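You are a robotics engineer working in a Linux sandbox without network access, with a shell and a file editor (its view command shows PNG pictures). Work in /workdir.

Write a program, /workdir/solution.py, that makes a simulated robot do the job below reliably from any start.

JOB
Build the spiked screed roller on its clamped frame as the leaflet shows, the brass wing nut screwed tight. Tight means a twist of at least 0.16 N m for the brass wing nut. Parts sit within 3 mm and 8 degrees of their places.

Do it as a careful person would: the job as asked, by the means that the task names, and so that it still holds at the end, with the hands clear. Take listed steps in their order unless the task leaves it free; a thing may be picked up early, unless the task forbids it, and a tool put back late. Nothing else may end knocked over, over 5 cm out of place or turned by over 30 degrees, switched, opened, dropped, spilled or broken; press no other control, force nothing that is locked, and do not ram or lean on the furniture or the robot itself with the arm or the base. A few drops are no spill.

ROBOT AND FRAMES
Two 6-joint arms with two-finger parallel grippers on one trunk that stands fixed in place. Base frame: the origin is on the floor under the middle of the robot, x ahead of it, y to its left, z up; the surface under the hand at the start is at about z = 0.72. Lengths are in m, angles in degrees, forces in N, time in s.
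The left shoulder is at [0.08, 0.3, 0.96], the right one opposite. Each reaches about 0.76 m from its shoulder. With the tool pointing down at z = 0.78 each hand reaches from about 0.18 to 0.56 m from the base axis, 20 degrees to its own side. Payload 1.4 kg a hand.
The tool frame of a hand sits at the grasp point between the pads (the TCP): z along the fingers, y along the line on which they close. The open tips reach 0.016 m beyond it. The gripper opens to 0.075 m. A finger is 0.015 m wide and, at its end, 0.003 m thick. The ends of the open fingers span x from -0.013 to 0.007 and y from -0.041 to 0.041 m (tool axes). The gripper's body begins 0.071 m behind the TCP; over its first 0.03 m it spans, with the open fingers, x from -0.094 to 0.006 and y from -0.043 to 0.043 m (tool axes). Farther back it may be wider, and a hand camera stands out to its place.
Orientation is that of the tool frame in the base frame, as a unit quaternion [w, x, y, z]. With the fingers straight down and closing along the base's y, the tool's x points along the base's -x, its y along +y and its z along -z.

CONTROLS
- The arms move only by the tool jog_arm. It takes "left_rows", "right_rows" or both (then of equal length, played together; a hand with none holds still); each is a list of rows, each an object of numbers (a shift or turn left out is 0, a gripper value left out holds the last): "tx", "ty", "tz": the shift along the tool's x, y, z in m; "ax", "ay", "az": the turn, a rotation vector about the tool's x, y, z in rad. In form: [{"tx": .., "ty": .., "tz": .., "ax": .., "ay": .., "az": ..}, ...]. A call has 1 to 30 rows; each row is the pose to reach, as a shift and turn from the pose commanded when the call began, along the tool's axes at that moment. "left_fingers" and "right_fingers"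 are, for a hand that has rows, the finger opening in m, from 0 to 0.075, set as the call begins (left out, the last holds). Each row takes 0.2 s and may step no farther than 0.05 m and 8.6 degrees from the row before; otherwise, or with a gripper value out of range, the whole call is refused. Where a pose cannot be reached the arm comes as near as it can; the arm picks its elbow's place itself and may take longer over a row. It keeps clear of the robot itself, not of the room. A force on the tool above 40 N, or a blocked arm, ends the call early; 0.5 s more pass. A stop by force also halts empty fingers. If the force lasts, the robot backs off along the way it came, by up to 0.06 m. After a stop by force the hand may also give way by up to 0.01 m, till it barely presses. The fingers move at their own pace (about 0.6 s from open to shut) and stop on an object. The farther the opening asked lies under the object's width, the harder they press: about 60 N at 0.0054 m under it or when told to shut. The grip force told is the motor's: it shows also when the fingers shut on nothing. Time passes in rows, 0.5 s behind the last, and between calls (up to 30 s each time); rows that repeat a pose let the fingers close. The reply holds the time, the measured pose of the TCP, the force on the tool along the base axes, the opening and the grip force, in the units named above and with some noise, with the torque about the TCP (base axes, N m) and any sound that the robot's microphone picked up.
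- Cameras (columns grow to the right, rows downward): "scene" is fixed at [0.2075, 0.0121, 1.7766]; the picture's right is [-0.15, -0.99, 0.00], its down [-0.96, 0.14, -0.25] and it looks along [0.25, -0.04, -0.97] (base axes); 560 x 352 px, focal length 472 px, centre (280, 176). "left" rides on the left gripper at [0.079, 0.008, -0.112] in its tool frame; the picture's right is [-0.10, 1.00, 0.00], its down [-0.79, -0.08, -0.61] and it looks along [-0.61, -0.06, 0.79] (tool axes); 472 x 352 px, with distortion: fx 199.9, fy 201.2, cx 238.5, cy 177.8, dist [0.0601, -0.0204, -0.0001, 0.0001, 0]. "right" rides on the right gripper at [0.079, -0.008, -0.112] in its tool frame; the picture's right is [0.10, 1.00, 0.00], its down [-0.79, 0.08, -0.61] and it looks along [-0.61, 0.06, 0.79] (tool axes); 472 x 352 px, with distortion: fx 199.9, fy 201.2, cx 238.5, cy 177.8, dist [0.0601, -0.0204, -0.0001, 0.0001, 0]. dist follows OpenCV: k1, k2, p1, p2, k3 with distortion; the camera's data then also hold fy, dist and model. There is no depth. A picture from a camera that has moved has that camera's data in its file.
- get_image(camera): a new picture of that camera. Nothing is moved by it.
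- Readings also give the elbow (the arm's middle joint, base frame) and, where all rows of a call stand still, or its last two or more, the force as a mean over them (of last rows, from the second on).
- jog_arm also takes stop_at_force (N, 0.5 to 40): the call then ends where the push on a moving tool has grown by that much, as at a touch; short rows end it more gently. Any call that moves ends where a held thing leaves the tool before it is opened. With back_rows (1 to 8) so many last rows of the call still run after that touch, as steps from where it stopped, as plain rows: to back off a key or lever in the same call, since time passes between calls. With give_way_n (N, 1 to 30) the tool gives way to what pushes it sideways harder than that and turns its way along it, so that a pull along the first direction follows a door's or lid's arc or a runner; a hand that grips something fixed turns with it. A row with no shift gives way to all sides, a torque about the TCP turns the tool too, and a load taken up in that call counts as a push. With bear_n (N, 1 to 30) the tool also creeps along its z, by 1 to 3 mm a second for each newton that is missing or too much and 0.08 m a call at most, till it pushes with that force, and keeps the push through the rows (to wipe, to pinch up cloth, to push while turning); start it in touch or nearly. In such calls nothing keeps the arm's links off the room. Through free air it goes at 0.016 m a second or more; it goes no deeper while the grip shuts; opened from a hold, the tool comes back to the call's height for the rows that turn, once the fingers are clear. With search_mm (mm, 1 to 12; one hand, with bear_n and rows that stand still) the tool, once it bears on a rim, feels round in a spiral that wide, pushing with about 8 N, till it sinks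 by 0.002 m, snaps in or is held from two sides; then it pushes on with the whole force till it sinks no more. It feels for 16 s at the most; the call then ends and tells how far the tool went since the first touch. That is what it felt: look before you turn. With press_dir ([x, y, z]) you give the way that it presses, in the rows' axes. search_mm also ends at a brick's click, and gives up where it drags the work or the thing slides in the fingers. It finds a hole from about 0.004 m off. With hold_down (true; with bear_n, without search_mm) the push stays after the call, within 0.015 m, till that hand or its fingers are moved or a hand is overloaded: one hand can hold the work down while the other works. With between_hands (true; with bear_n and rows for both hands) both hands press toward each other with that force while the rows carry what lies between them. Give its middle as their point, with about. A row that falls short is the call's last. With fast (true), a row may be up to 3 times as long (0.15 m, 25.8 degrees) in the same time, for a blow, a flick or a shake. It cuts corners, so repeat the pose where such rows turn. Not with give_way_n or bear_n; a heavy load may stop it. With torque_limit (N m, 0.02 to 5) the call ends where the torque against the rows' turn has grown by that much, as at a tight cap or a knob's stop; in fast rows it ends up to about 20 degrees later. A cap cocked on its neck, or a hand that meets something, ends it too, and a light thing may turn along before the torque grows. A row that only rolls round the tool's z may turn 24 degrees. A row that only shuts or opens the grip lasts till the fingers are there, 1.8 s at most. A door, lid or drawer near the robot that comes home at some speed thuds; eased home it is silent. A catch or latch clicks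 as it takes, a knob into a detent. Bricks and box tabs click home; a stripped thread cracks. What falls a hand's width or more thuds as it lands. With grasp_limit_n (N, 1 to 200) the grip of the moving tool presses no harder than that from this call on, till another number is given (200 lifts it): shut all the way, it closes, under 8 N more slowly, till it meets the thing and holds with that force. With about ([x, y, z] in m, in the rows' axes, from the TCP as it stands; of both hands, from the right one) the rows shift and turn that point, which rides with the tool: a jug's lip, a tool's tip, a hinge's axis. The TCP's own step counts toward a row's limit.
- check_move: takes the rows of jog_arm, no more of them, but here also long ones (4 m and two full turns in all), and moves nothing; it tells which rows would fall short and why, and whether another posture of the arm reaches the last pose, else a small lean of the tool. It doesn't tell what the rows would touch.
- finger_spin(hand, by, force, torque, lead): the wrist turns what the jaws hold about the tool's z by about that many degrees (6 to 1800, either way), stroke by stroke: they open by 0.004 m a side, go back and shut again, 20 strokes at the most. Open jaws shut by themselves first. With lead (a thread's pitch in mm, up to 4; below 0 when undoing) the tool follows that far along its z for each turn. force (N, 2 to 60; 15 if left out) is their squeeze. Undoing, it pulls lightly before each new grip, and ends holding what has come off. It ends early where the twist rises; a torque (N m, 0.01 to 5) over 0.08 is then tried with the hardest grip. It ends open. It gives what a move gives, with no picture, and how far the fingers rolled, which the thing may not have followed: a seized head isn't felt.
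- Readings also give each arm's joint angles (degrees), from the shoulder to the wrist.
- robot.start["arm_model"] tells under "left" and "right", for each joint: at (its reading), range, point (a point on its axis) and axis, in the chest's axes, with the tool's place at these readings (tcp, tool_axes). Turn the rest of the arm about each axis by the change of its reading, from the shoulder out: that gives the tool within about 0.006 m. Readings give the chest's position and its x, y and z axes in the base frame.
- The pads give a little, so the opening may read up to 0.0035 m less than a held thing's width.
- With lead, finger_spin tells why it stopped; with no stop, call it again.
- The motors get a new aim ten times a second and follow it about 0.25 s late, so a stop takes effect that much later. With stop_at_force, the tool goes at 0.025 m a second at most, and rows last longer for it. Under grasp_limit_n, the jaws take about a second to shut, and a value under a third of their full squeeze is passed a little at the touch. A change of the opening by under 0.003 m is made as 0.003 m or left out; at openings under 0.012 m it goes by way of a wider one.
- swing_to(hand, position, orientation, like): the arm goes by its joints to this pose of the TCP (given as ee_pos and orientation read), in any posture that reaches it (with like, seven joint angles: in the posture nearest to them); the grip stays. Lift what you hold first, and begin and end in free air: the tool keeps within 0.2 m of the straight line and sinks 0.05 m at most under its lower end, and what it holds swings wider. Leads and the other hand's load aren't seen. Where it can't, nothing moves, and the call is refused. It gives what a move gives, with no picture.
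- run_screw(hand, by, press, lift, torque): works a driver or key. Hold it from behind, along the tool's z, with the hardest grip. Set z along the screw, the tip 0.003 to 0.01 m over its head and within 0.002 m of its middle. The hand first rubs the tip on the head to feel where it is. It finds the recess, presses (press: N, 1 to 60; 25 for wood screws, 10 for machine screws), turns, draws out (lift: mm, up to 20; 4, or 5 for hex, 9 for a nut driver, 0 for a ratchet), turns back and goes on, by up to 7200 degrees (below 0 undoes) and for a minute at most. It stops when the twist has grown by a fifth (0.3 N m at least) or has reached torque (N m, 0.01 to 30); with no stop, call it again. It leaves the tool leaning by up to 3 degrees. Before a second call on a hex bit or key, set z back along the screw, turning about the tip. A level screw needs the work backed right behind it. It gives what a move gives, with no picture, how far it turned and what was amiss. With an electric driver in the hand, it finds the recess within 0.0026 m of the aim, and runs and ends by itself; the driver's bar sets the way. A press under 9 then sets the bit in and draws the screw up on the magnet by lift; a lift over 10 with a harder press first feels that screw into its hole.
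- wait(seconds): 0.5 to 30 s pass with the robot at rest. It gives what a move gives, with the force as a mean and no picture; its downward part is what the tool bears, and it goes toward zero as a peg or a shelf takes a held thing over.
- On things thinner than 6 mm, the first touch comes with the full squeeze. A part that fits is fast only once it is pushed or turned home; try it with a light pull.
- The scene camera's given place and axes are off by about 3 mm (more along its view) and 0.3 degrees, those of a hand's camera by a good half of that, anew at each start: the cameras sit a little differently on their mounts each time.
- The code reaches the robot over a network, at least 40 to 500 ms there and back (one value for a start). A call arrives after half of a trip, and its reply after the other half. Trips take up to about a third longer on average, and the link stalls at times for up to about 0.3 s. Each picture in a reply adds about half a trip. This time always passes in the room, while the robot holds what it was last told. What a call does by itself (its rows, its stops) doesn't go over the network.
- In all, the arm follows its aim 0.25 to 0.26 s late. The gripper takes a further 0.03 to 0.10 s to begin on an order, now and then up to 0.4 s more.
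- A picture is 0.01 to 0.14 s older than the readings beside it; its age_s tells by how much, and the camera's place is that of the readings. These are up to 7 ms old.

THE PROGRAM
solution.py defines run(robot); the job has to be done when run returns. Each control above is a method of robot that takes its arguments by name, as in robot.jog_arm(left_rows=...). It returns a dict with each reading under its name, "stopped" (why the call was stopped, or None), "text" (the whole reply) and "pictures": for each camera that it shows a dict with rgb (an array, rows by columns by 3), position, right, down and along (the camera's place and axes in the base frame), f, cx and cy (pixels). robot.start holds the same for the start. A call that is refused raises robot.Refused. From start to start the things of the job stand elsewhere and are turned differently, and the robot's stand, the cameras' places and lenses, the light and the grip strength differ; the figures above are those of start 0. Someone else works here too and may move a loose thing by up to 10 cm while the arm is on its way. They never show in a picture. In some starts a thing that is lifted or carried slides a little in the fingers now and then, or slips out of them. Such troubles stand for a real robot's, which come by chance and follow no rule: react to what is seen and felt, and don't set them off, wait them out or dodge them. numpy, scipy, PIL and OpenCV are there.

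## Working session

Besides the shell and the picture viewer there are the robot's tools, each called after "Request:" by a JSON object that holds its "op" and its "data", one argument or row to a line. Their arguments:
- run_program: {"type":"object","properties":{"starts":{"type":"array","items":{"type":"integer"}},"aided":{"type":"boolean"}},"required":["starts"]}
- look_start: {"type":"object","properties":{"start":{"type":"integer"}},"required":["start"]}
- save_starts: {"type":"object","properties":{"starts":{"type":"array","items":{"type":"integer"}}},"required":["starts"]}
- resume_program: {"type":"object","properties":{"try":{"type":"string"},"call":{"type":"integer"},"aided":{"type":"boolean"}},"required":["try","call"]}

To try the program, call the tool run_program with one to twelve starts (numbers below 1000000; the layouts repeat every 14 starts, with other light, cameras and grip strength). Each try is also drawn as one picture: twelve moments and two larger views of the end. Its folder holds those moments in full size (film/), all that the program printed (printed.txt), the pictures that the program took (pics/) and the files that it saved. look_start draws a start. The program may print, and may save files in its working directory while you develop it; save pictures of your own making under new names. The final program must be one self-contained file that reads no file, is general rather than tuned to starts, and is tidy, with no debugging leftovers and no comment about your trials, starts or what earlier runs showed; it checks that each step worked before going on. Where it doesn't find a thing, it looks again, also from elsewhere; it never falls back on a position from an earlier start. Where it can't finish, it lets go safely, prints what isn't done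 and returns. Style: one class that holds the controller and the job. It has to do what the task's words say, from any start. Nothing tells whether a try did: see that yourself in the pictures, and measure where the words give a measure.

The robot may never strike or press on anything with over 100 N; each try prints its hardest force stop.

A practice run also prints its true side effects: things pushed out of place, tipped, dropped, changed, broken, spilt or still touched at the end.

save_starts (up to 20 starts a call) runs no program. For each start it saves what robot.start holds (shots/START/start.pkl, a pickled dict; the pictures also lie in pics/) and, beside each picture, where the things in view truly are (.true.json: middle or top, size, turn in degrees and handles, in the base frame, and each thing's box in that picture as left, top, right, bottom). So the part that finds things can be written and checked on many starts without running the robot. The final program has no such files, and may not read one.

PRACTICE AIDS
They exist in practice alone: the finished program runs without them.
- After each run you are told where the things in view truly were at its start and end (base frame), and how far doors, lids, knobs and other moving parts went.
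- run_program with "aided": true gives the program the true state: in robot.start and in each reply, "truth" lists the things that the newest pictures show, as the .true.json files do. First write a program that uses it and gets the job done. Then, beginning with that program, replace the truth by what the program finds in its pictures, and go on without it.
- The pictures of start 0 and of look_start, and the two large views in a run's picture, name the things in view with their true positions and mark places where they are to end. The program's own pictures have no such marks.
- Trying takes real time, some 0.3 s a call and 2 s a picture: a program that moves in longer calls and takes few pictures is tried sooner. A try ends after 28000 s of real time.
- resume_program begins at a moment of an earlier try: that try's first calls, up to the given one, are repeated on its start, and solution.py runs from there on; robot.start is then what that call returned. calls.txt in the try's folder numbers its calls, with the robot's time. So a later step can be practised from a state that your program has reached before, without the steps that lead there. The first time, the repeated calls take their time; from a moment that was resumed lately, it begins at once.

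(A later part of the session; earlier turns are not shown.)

```bash
cd /workdir; ls; ls dev src; wc -l src/*
```

```text
__pycache__
dev
pics
runs
shots
solution.py
src
start0
v
dev:
__pycache__
cal.pkl
cal0.py
cal1.py
cal2.py
cal3.py
cam.py
data.py
design.py
dl.py
hook.py
kin.py
mk.sh
mont.py
phys.py
ringfit.py
sil.py
sub.py
t_cal.py
t_cue.py
t_find.py
t_hard.py
t_held.py
t_nut.py
t_nut2.py
t_plan.py
t_range.py
t_roll.py
t_stiff.py
t_stock.py
t_x.py
tail1.py
tail2.py
tail3.py
tail4.py
v_log.py

src:
a_base.py
b_shapes.py
b_spots.py
b_ways.py
c_control.py
d_plan.py
e_job.py
  227 src/a_base.py
  209 src/b_shapes.py
  221 src/b_spots.py
  161 src/b_ways.py
  252 src/c_control.py
  167 src/d_plan.py
  354 src/e_job.py
 1591 total
```

```bash
cd /workdir; cat src/a_base.py src/b_shapes.py
```

```text
"""Builds the spiked screed roller on its clamped frame and tightens the wing nut.

The arms are first calibrated against the parts on the table. Each part is then found by fitting
its outline to camera pictures, taken with a tilted hand, measured in the fingers and felt onto
the axle. Lengths are in m; angles are in rad unless they are written with DEG.
"""
import itertools
from types import SimpleNamespace as Record

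import cv2
import numpy as np
from scipy import ndimage
from scipy.optimize import least_squares
from scipy.spatial.transform import Rotation

DEG = np.pi / 180
X, Y, Z = np.eye(3)
TABLE = 0.72
CHEST_FRONT = 0.115
HANDS = ("left", "right")
SIDE = {"left": 1, "right": -1}


# ---------------------------------------------------------------- geometry

def spin(axis, angle):
    """Rotation matrices about the x, y or z axis (0, 1, 2)."""
    angle = np.asarray(angle, float)
    i, j = (axis + 1) % 3, (axis + 2) % 3
    R = np.zeros(angle.shape + (3, 3))
    R[..., axis, axis] = 1
    R[..., i, i] = R[..., j, j] = np.cos(angle)
    R[..., j, i] = np.sin(angle)
    R[..., i, j] = -R[..., j, i]
    return R


def turned(vector):
    return Rotation.from_rotvec(vector).as_matrix()


def turn_vector(R):
    return Rotation.from_matrix(R).as_rotvec()


def apply(R, v):
    return (R @ np.asarray(v, float)[..., None])[..., 0]


def back(R):
    return np.swapaxes(R, -1, -2)


def length(v):
    return np.linalg.norm(v, axis=-1)


def apart(a, b):
    """Distance as seen from above."""
    return length(np.asarray(a)[..., :2] - np.asarray(b)[..., :2])


def bearing(v):
    return np.arctan2(v[..., 1], v[..., 0])


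def heading(yaw):
    return spin(2, yaw)[..., 0]


def wrap(angle, period=2 * np.pi):
    return (angle + period / 2) % period - period / 2


def at_height(p, z):
    return np.array([p[0], p[1], z])


def tool(yaw, tilt):
    """Tool axes with level jaws, the fingers pointing `tilt` from straight down toward `yaw`."""
    return spin(2, yaw) @ spin(1, np.pi - np.asarray(tilt))


def tool_yaw(R):
    return bearing(R[..., 1]) - np.pi / 2


def tool_tilt(R):
    return np.arctan2(-R[..., 2, 0], -R[..., 2, 2])


def between(start, end, step, turn_step=7 * DEG):
    """Poses on the straight way from one pose to another, without the first."""
    (p, R), (p1, R1) = start, end
    w = turn_vector(R.T @ R1)
    n = int(max(length(p1 - p) / step, length(w) / turn_step)) + 1
    share = np.arange(1, n + 1)[:, None] / n
    return p + share * (p1 - p), R @ turned(share * w)


# ---------------------------------------------------------------- the arms

SHOULDER = {hand: np.array([0.06, 0.3 * SIDE[hand], 0.96]) for hand in HANDS}
JOINT_AXES = (2, 1, 1, 1, 0, 2)
LINKS = np.array([[0.02, 0, 0], [0, 0, 0.264], [-0.06, 0, 0.245], [0, 0, 0.074], [0, 0, 0], [0.044, 0, 0.1663]])
LOWEST = np.array([-148, -88, 14, -88, -88, -118]) * DEG
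HIGHEST = np.array([148, 118, 175, 88, 88, 118]) * DEG
STIFFNESS = np.array([65, 65, 65, 8, 8, 10])

# An arm's errors: joint offsets, sag per N m, play, the mount's turn and shift, the camera's turn and shift.
ERROR_UNIT = np.repeat([DEG, DEG, DEG, DEG, 0.001, DEG, 0.001], [6, 6, 6, 3, 3, 3, 3])
ERROR_MEAN = ERROR_UNIT * np.r_[0, 0.6, 0, 0, 0, 0, 0, 0.04, 0.04, 0.33, 0.6, 0, 0, 0.03, 0, 0.08, 0.12, 0,
                                0.2, -1.0, 0, np.zeros(9)]
ERROR_SPREAD = ERROR_UNIT * np.r_[1.5, 1.5, 1.5, 4, 2, 2.5, 0, 0.05, 0.06, 0.2, 0.5, 0, 0, 0.04, 0.04, 0.15, 0.1, 0,
                                  0.5, 0.5, 0, 20, 8, 8, 0.2, 0.2, 0.2, 2, 2, 2]


def forward(hand, q):
    """The tool's position and axes, and a point on and the direction of each joint's axis."""
    p, R = SHOULDER[hand] + np.zeros(q.shape[:-1] + (3,)), np.eye(3)
    points, axes = [], []
    for j, axis in enumerate(JOINT_AXES):
        R = R @ spin(axis, q[..., j])
        points.append(p)
        axes.append(R[..., axis])
        p = p + R @ LINKS[j]
    return p, R, np.stack(points, -2), np.stack(axes, -2)


def inverse(hand, p, R):
    """The joint angles of a pose, and how far the tightest joint is from its limit (below 0: out of reach)."""
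    wrist = p - R @ LINKS[5] - SHOULDER[hand]
    swing = bearing(wrist)
    M = spin(2, -swing) @ R
    pitch = np.arctan2(M[..., 0, 2], M[..., 2, 2]) % (2 * np.pi)
    out = length(wrist[..., :2]) - LINKS[0, 0] - LINKS[3, 2] * np.sin(pitch)
    up = wrist[..., 2] - LINKS[3, 2] * np.cos(pitch)
    upper, fore = length(LINKS[1:3])
    cosine = (out ** 2 + up ** 2 - upper ** 2 - fore ** 2) / (2 * upper * fore)
    bend = np.arccos(np.clip(cosine, -1, 1))
    shoulder = np.arctan2(out, up) - np.arctan2(fore * np.sin(bend), upper + fore * np.cos(bend))
    elbow = bend + np.arctan2(-LINKS[2, 0], LINKS[2, 2])
    q = np.stack([swing, shoulder, elbow, pitch - shoulder - elbow, -np.arcsin(np.clip(M[..., 1, 2], -1, 1)),
                  np.arctan2(M[..., 1, 0], M[..., 1, 1])], -1)
    margins = np.minimum(q - LOWEST, HIGHEST - q)
    margins[..., 2] = np.minimum(margins[..., 2], 3 * (0.995 - cosine))
    return q, margins.min(-1)


def joint_load(hand, q):
    """Roughly the torque of the arm's weight on each joint."""
    _, R, points, axes = forward(hand, q)
    masses = ((points[..., 1:3, :].mean(-2), 12, 1), (points[..., 2:4, :].mean(-2), 10, 2),
              (points[..., 4, :], 5, 3), (points[..., 4, :] + 0.06 * R[..., 2], 8, 5))
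    return sum((np.cross(centre[..., None, :] - points, -weight * Z) * axes).sum(-1) * (np.arange(6) <= last)
               for centre, weight, last in masses)


def strained(hand, pose, point, force, twist=0.0):
    """Where to send the soft arm so that, if it is held at `pose`, it pushes on the point with just this force and twist."""
    p, R = pose
    _, _, points, axes = forward(hand, inverse(hand, p, R)[0])
    give = (np.cross(axes, point - points) @ force + twist * axes[:, 2]) / STIFFNESS
    return p + give @ np.cross(axes, p - points), turned(give @ axes) @ R


def corrected(hand, errors, q, p, R, load=None):
    """The true pose of something on the hand that is read as (p, R) at the joint angles q."""
    load = joint_load(hand, q) if load is None else load
    p0, R0 = forward(hand, q)[:2]
    p1, R1 = forward(hand, q + errors[:6] + errors[6:12] * load + errors[12:18] * np.tanh(load / 0.05))[:2]
    mount = turned(errors[18:21])
    A = mount @ R1 @ back(R0)
    return SHOULDER[hand] + errors[21:24] + apply(mount, p1 - SHOULDER[hand]) + apply(A, p - p0), A @ R


def corrected_camera(hand, errors, q, p, R, load=None):
    if hand in HANDS:
        p, R = corrected(hand, errors, q, p, R, load)
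    return p + R @ errors[27:30], R @ turned(errors[24:27])


# ---------------------------------------------------------------- cameras

def make_view(camera, picture, opening):
    """A picture with its lens, its camera's pose as read, and the joint angles behind that pose."""
    u, _, vt = np.linalg.svd(np.array([picture["right"], picture["down"], picture["along"]], float).T)
    p, R = np.array(picture["position"], float), u @ vt
    return Record(camera=camera, rgb=np.asarray(picture["rgb"]), read=(p, R), p=p, R=R, opening=opening,
                  focal=np.array([picture["f"], picture.get("fy") or picture["f"]]),
                  middle=np.array([picture["cx"], picture["cy"]]),
                  lens=np.array(picture.get("dist", np.zeros(5)), float))


def through_lens(view, local):
    depth = np.maximum(local[..., 2], 0.01)
    x, y = local[..., 0] / depth, local[..., 1] / depth
    k1, k2, p1, p2, k3 = view.lens
    r2 = np.minimum(x * x + y * y, 2.6)
    gain = 1 + r2 * (k1 + r2 * (k2 + r2 * k3))
    return np.stack([x * gain + 2 * p1 * x * y + p2 * (r2 + 2 * x * x),
                     y * gain + 2 * p2 * x * y + p1 * (r2 + 2 * y * y)], -1) * view.focal + view.middle


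def project(view, points):
    return through_lens(view, (points - view.p) @ view.R)


def on_level(view, pixels, z):
    """Where the lines of sight through the pixels meet the height z."""
    K = np.array([[view.focal[0], 0, view.middle[0]], [0, view.focal[1], view.middle[1]], [0, 0, 1]])
    flat = cv2.undistortPoints(np.reshape(pixels, (-1, 1, 2)).astype(float), K, view.lens)[:, 0]
    rays = np.c_[flat, np.ones(len(flat))] @ view.R.T
    return view.p + rays * (z - view.p[2]) / np.minimum(rays[:, 2:], -1e-3)


def sample(image, pixels):
    """The image's values at a two-dimensional array of pixel positions; zero outside it."""
    return cv2.remap(image, np.asarray(pixels, np.float32), None, cv2.INTER_LINEAR)


# Survey poses: swing about the shoulder, distance from it, height, tilt, aim to the side, roll.
SURVEY = ((-30, 0.25, 1.10, 35, -35, -35), (-30, 0.35, 1.02, 50, 0, -35), (-30, 0.45, 1.02, 50, -35, -35),
          (-30, 0.44, 1.02, 22, -35, -35), (-20, 0.33, 1.02, 12, 0, 0), (0, 0.44, 1.02, 22, 35, -35),
          (0, 0.35, 1.02, 35, 0, 35), (0, 0.44, 1.02, 22, -35, 35), (20, 0.33, 1.02, 12, 0, 0),
          (30, 0.45, 1.02, 35, 0, 35), (30, 0.45, 1.02, 50, 35, 35), (30, 0.35, 1.02, 35, 0, 0),
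          (30, 0.25, 1.02, 50, 35, 35), (30, 0.25, 1.10, 35, 0, 35))


# ---------------------------------------------------------------- shapes

def circle(radius, z, count=28, start=0.0, span=None):
    angles = start + (np.arange(count) * 2 * np.pi / count if span is None else np.linspace(0, span, count))
    return radius * heading(angles) + z * Z


def cylinder(radius, bottom, top, count=28, start=0.0):
    return np.vstack([circle(radius, z, count, start) for z in (bottom, top)])


def hexagon(across_flats, z):
    return circle(across_flats / np.sqrt(3), z, 6, 30 * DEG)


def box(xs, ys, zs):
    return np.array(list(itertools.product(xs, ys, zs)), float)


def lying(piece, z):
    """A piece made along z, laid along x at the height z."""
    return piece[:, [2, 0, 1]] + z * Z


def ring_pieces():
    wedge = np.vstack([circle(0.018, z, 6, -30 * DEG, 60 * DEG) for z in (0, 0.016)]
                      + [hexagon(across, z)[[0, 5]] for across, z in
                         ((0.0232, 0), (0.0208, 0.002), (0.0208, 0.014), (0.0232, 0.016))])
    spike = np.vstack([circle(0.002, 0.017, 6), circle(0.0006, 0.029, 6)])
    return ([wedge @ spin(2, a).T for a in np.arange(6) * 60 * DEG]
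            + [lying(spike, z) @ spin(2, a).T for z in (0.004, 0.012) for a in np.arange(18) * 20 * DEG])


def solid(*groups, tint=0):
    """A shape made of groups of convex pieces; the outline of each group shows in a picture."""
    return [Record(pieces=pieces, tint=tint) for pieces in groups]


def washer(radius, height):
    return solid([cylinder(radius, 0, height)], [circle(radius, height)], [circle(0.0045, height, 16)])


def nut_pieces():
    oval = (circle(1, 0, 16) * [0.0114, 0.0058, 0]) @ spin(2, 57 * DEG).T + [0.012, 0.0107, 0]
    wing = np.vstack([oval + side * 0.0015 * Z for side in (-1, 1)])[:, [0, 2, 1]]
    return [cylinder(0.008, 0, 0.0105), wing, wing * [-1, 1, 1]]


def finger(opening, side):
    """Points on a finger in tool axes. It is a wedge, flat toward the camera and thickest on that side."""
    z = np.array([0.016, 0.006, -0.004, -0.014, -0.024, -0.033, -0.041, -0.049, -0.061])[:, None]
    edge, thin, thick = (np.interp(-z, (-0.016, 0.024, 0.04, 0.049), values) for values in
                         ((-0.012, -0.049, -0.071, -0.094), (0.003, 0.01, 0.014, 0.015), (0.003, 0.02, 0.026, 0.028)))
    share = np.linspace(0, 1, 5)
    return np.vstack([np.dstack(np.broadcast_arrays(edge + share * (0.005 - edge), side * (opening / 2 + y), z)).reshape(-1, 3)
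                      for y in (0, thin + share * (thick - thin))])


# A part's origin is the middle of its foot. The frame's is on the table under the axle, with x toward the handle.
AXLE_TIP, AXLE_SHOULDER, BLOCK_HEIGHT, LEAFLET_LEAN = 0.215, 0.042, 0.014, 30 * DEG
HEIGHT = {"ring": 0.016, "disc": 0.012, "collar": 0.010, "core": 0.128, "nut": 0.021}
TIP, CORE_TOP = TABLE + AXLE_TIP, TABLE + AXLE_SHOULDER + HEIGHT["disc"] + HEIGHT["core"]
SHAPES = {
    "ring": solid(ring_pieces(), tint=1) + solid([hexagon(0.0215, HEIGHT["ring"])]),
    "disc": washer(0.02, HEIGHT["disc"]),
    "collar": washer(0.009, HEIGHT["collar"]),
    "core": solid([np.vstack([hexagon(0.02, 0), hexagon(0.02, HEIGHT["core"])])], [hexagon(0.02, HEIGHT["core"])],
                  [circle(0.0045, HEIGHT["core"], 16)]),
    "nut": solid(nut_pieces(), tint=2) + solid(nut_pieces()),
    "frame": solid([box((-0.02, 0.08), (-0.04, 0.04), (0.006,))], [cylinder(0.004, AXLE_SHOULDER, AXLE_TIP, 16)],
                   [cylinder(0.004, 0.04, 0.1, 16) + 0.068 * X], [lying(cylinder(0.013, 0.1, 0.21, 16), 0.114)]),
}


# ---------------------------------------------------------------- fitting shapes to pictures

def blueness(rgb):
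    level = np.log(rgb.astype(np.float32) + 10)
    return level[..., 2] - level[..., 0]


def brassiness(rgb):
    """Yellow, or the white of its glare."""
    return (rgb[..., 1].astype(np.float32) - 195).clip(0) / 85 - blueness(rgb)


def edge_field(rgb, blur, tint, zoom=1):
    """At each pixel a vector for the edge there, of length 0 to 1.

    With a tint (1: blue, 2: brass) it points away from that colour. Otherwise it has no sign, so its angle is doubled.
    """
    image = (blueness, brassiness)[tint - 1](rgb) if tint else np.log(rgb.astype(np.float32) + 25)
    image = cv2.GaussianBlur(cv2.resize(image, None, fx=zoom, fy=zoom, interpolation=cv2.INTER_CUBIC), (0, 0), blur * zoom)
    scale = zoom * np.hypot(blur, 0.8) / 8
    gx, gy = cv2.Sobel(image, -1, 1, 0, scale=scale), cv2.Sobel(image, -1, 0, 1, scale=scale)
    if tint:
        return -np.dstack([gx, gy]) / (np.hypot(gx, gy) + 0.15)[..., None]
    size = np.sqrt((gx * gx + gy * gy).mean(-1))
    return np.dstack([(gx * gx - gy * gy).mean(-1), 2 * (gx * gy).mean(-1)]) / (size * (size + 0.07) + 1e-6)[..., None]


def paint(mask, pixels):
    cv2.fillConvexPoly(mask, cv2.convexHull(np.round(pixels * 16).astype(np.int32)), 1, cv2.LINE_8, 4)


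def clear_pixels(view):
    """1 where the picture is not covered by its own gripper or by the robot's chest."""
    rows, columns = view.rgb.shape[:2]
    coarse = np.dstack(np.meshgrid(np.arange(2, columns, 4), np.arange(2, rows, 4)))
    chest = False
    for z in (0.88, 0.92, 0.96):
        if view.p[2] > z:
            x, y, _ = on_level(view, coarse, z).T
            chest = chest | (x < CHEST_FRONT) & (abs(y) < 0.36)
    covered = cv2.resize((np.zeros(len(coarse.reshape(-1, 2)), np.uint8) | chest).reshape(coarse.shape[:2]), (columns, rows))
    if view.camera in HANDS:
        p, R = forward(view.camera, view.q)[:2]
        for piece in (finger(view.opening, 1), finger(view.opening, -1), box((-0.1, 0.006), (-0.05, 0.05), (-0.06, -0.09))):
            paint(covered, through_lens(view, (piece @ R.T + p - view.read[0]) @ view.read[1]))
    covered[[0, -1]] = covered[:, [0, -1]] = 1
    return 1 - cv2.dilate(covered, np.ones((7, 7), np.uint8)).astype(np.float32)


def outline(view, pieces, p, R, most=200):
    """Points on the outline of a group of pieces in this view, and the outward direction at each."""
    images = [project(view, piece @ R.T + p).clip(-300, 900) for piece in pieces]
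    hulls = [cv2.convexHull(image.astype(np.float32), returnPoints=False)[:, 0] for image in images]
    a, b = (np.vstack([piece[np.roll(hull, k)] for piece, hull in zip(pieces, hulls)]) for k in (0, -1))
    ends = np.cumsum(length(project(view, a @ R.T + p) - project(view, b @ R.T + p)).clip(0.2, 600))
    share = np.interp(np.arange(0.1, ends[-1]), np.r_[0, ends], np.arange(len(ends) + 1))
    edge = share.astype(int)
    points = a[edge] + (share - edge)[:, None] * (b - a)[edge]
    pixels = project(view, points @ R.T + p)
    along = project(view, (points + 0.01 * (b - a)[edge]) @ R.T + p) - pixels
    outward = along[:, ::-1] * [1, -1] / (length(along)[:, None] + 1e-12)
    outer = np.arange(len(points))
    if len(pieces) > 1:
        corner = np.vstack(images).min(0) - 2
        union = np.zeros(((np.vstack(images).max(0) - corner + 2) * 4).astype(int)[::-1], np.uint8)
        for image in images:
            paint(union, (image - corner) * 4)
        outer = outer[sample(union, (pixels + 0.5 * outward - corner)[None, :30000] * 4)[0] == 0]
    chosen = outer[np.linspace(0, len(outer) - 1, min(most, len(outer))).astype(int)]
    return points[chosen], outward[chosen]


def matcher(view, shape, p, R, blur, reach):
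    """For poses near (p, R), a function that tells how well the shape's outlines lie on the picture's edges.

    Also gives the share of the outlines that is in sight.
    """
    tints = sorted({group.tint for group in shape})
    points, wanted = [], []
    for group in shape:
        on, outward = outline(view, group.pieces, p, R)
        vectors = np.zeros((len(on), len(tints), 2))
        vectors[:, tints.index(group.tint)] = heading(bearing(outward) * (1 if group.tint else 2))[:, :2]
        points.append(on)
        wanted.append(vectors / np.sqrt(max(len(on), 1)))
    points, wanted = np.vstack(points), np.vstack(wanted)
    pixels = project(view, points @ R.T + p)
    seen = sample(view.clear, pixels[None])[0] > 0.5
    if seen.sum() < 8:
        return None, 0.0
    points, pixels, wanted = points[seen], pixels[seen], wanted[seen].ravel() / length(wanted[seen]).sum()
    margin = 3 * blur + 3 + reach * view.focal[0] / length(p - view.p)
    low, high = (pixels.min(0) - margin).clip(0).astype(int), (pixels.max(0) + margin).astype(int)
    field = np.dstack([edge_field(view.rgb[low[1]:high[1], low[0]:high[0]], blur, tint, 2) for tint in tints])

    def match(ps, Rs):
        local = points @ back(view.R.T @ Rs) + ((ps - view.p) @ view.R)[:, None]
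        return sample(field, (through_lens(view, local) - low) * 2 + 0.5).reshape(len(ps), -1) @ wanted

    return match, seen.mean()


def freedom(shifts, turns=(), lever=(0, 0, 0)):
    """The ways in which a fit may change a pose; each vector is as long as the change that is to be expected.

    `lever` leads from the point that the turns are about to the shape's origin.
    """
    return np.array([np.r_[v, 0, 0, 0] for v in shifts] + [np.r_[np.cross(v, lever), v] for v in turns])


def fit(views, shape, p, R, ways, blurs=(1.3, 0.5), stiffness=0.003):
    """The pose near (p, R) at which the shape best fits the views, with a score from 0 to 1."""
    chance = np.random.default_rng(0)
    mean, scatter = np.zeros(len(ways)), np.eye(len(ways))
    best = Record(p=p, R=R, score=0.0, seen=0.0)
    reach = 2.5 * length(ways[:, :3]).max() + 0.06 * length(ways[:, 3:]).max()
    for blur in blurs:
        matchers = [m for m in (matcher(view, shape, best.p, best.R, blur, reach) for view in views) if m[0]]
        if not matchers:
            break
        weights = np.array([seen for _, seen in matchers])
        for _ in range(5):
            trials = mean + chance.standard_normal((40 * len(ways), len(ways))) @ np.linalg.cholesky(scatter).T
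            trials[0] = mean
            changes = trials @ ways
            ps, Rs = p + changes[:, :3], turned(changes[:, 3:]) @ R
            scores = weights @ [match(ps, Rs) for match, _ in matchers] / weights.sum()
            leaders = trials[np.argsort(stiffness * (trials ** 2).sum(1) - scores)[:5 * len(ways)]]
            mean, scatter = leaders.mean(0), 0.1 * scatter + 1.2 * np.atleast_2d(np.cov(leaders.T))
        change = mean @ ways
        best = Record(p=p + change[:3], R=turned(change[3:]) @ R, score=scores.max(), seen=weights.max())
        scatter = 4 * scatter + 0.01 * np.eye(len(ways))
    return best
```

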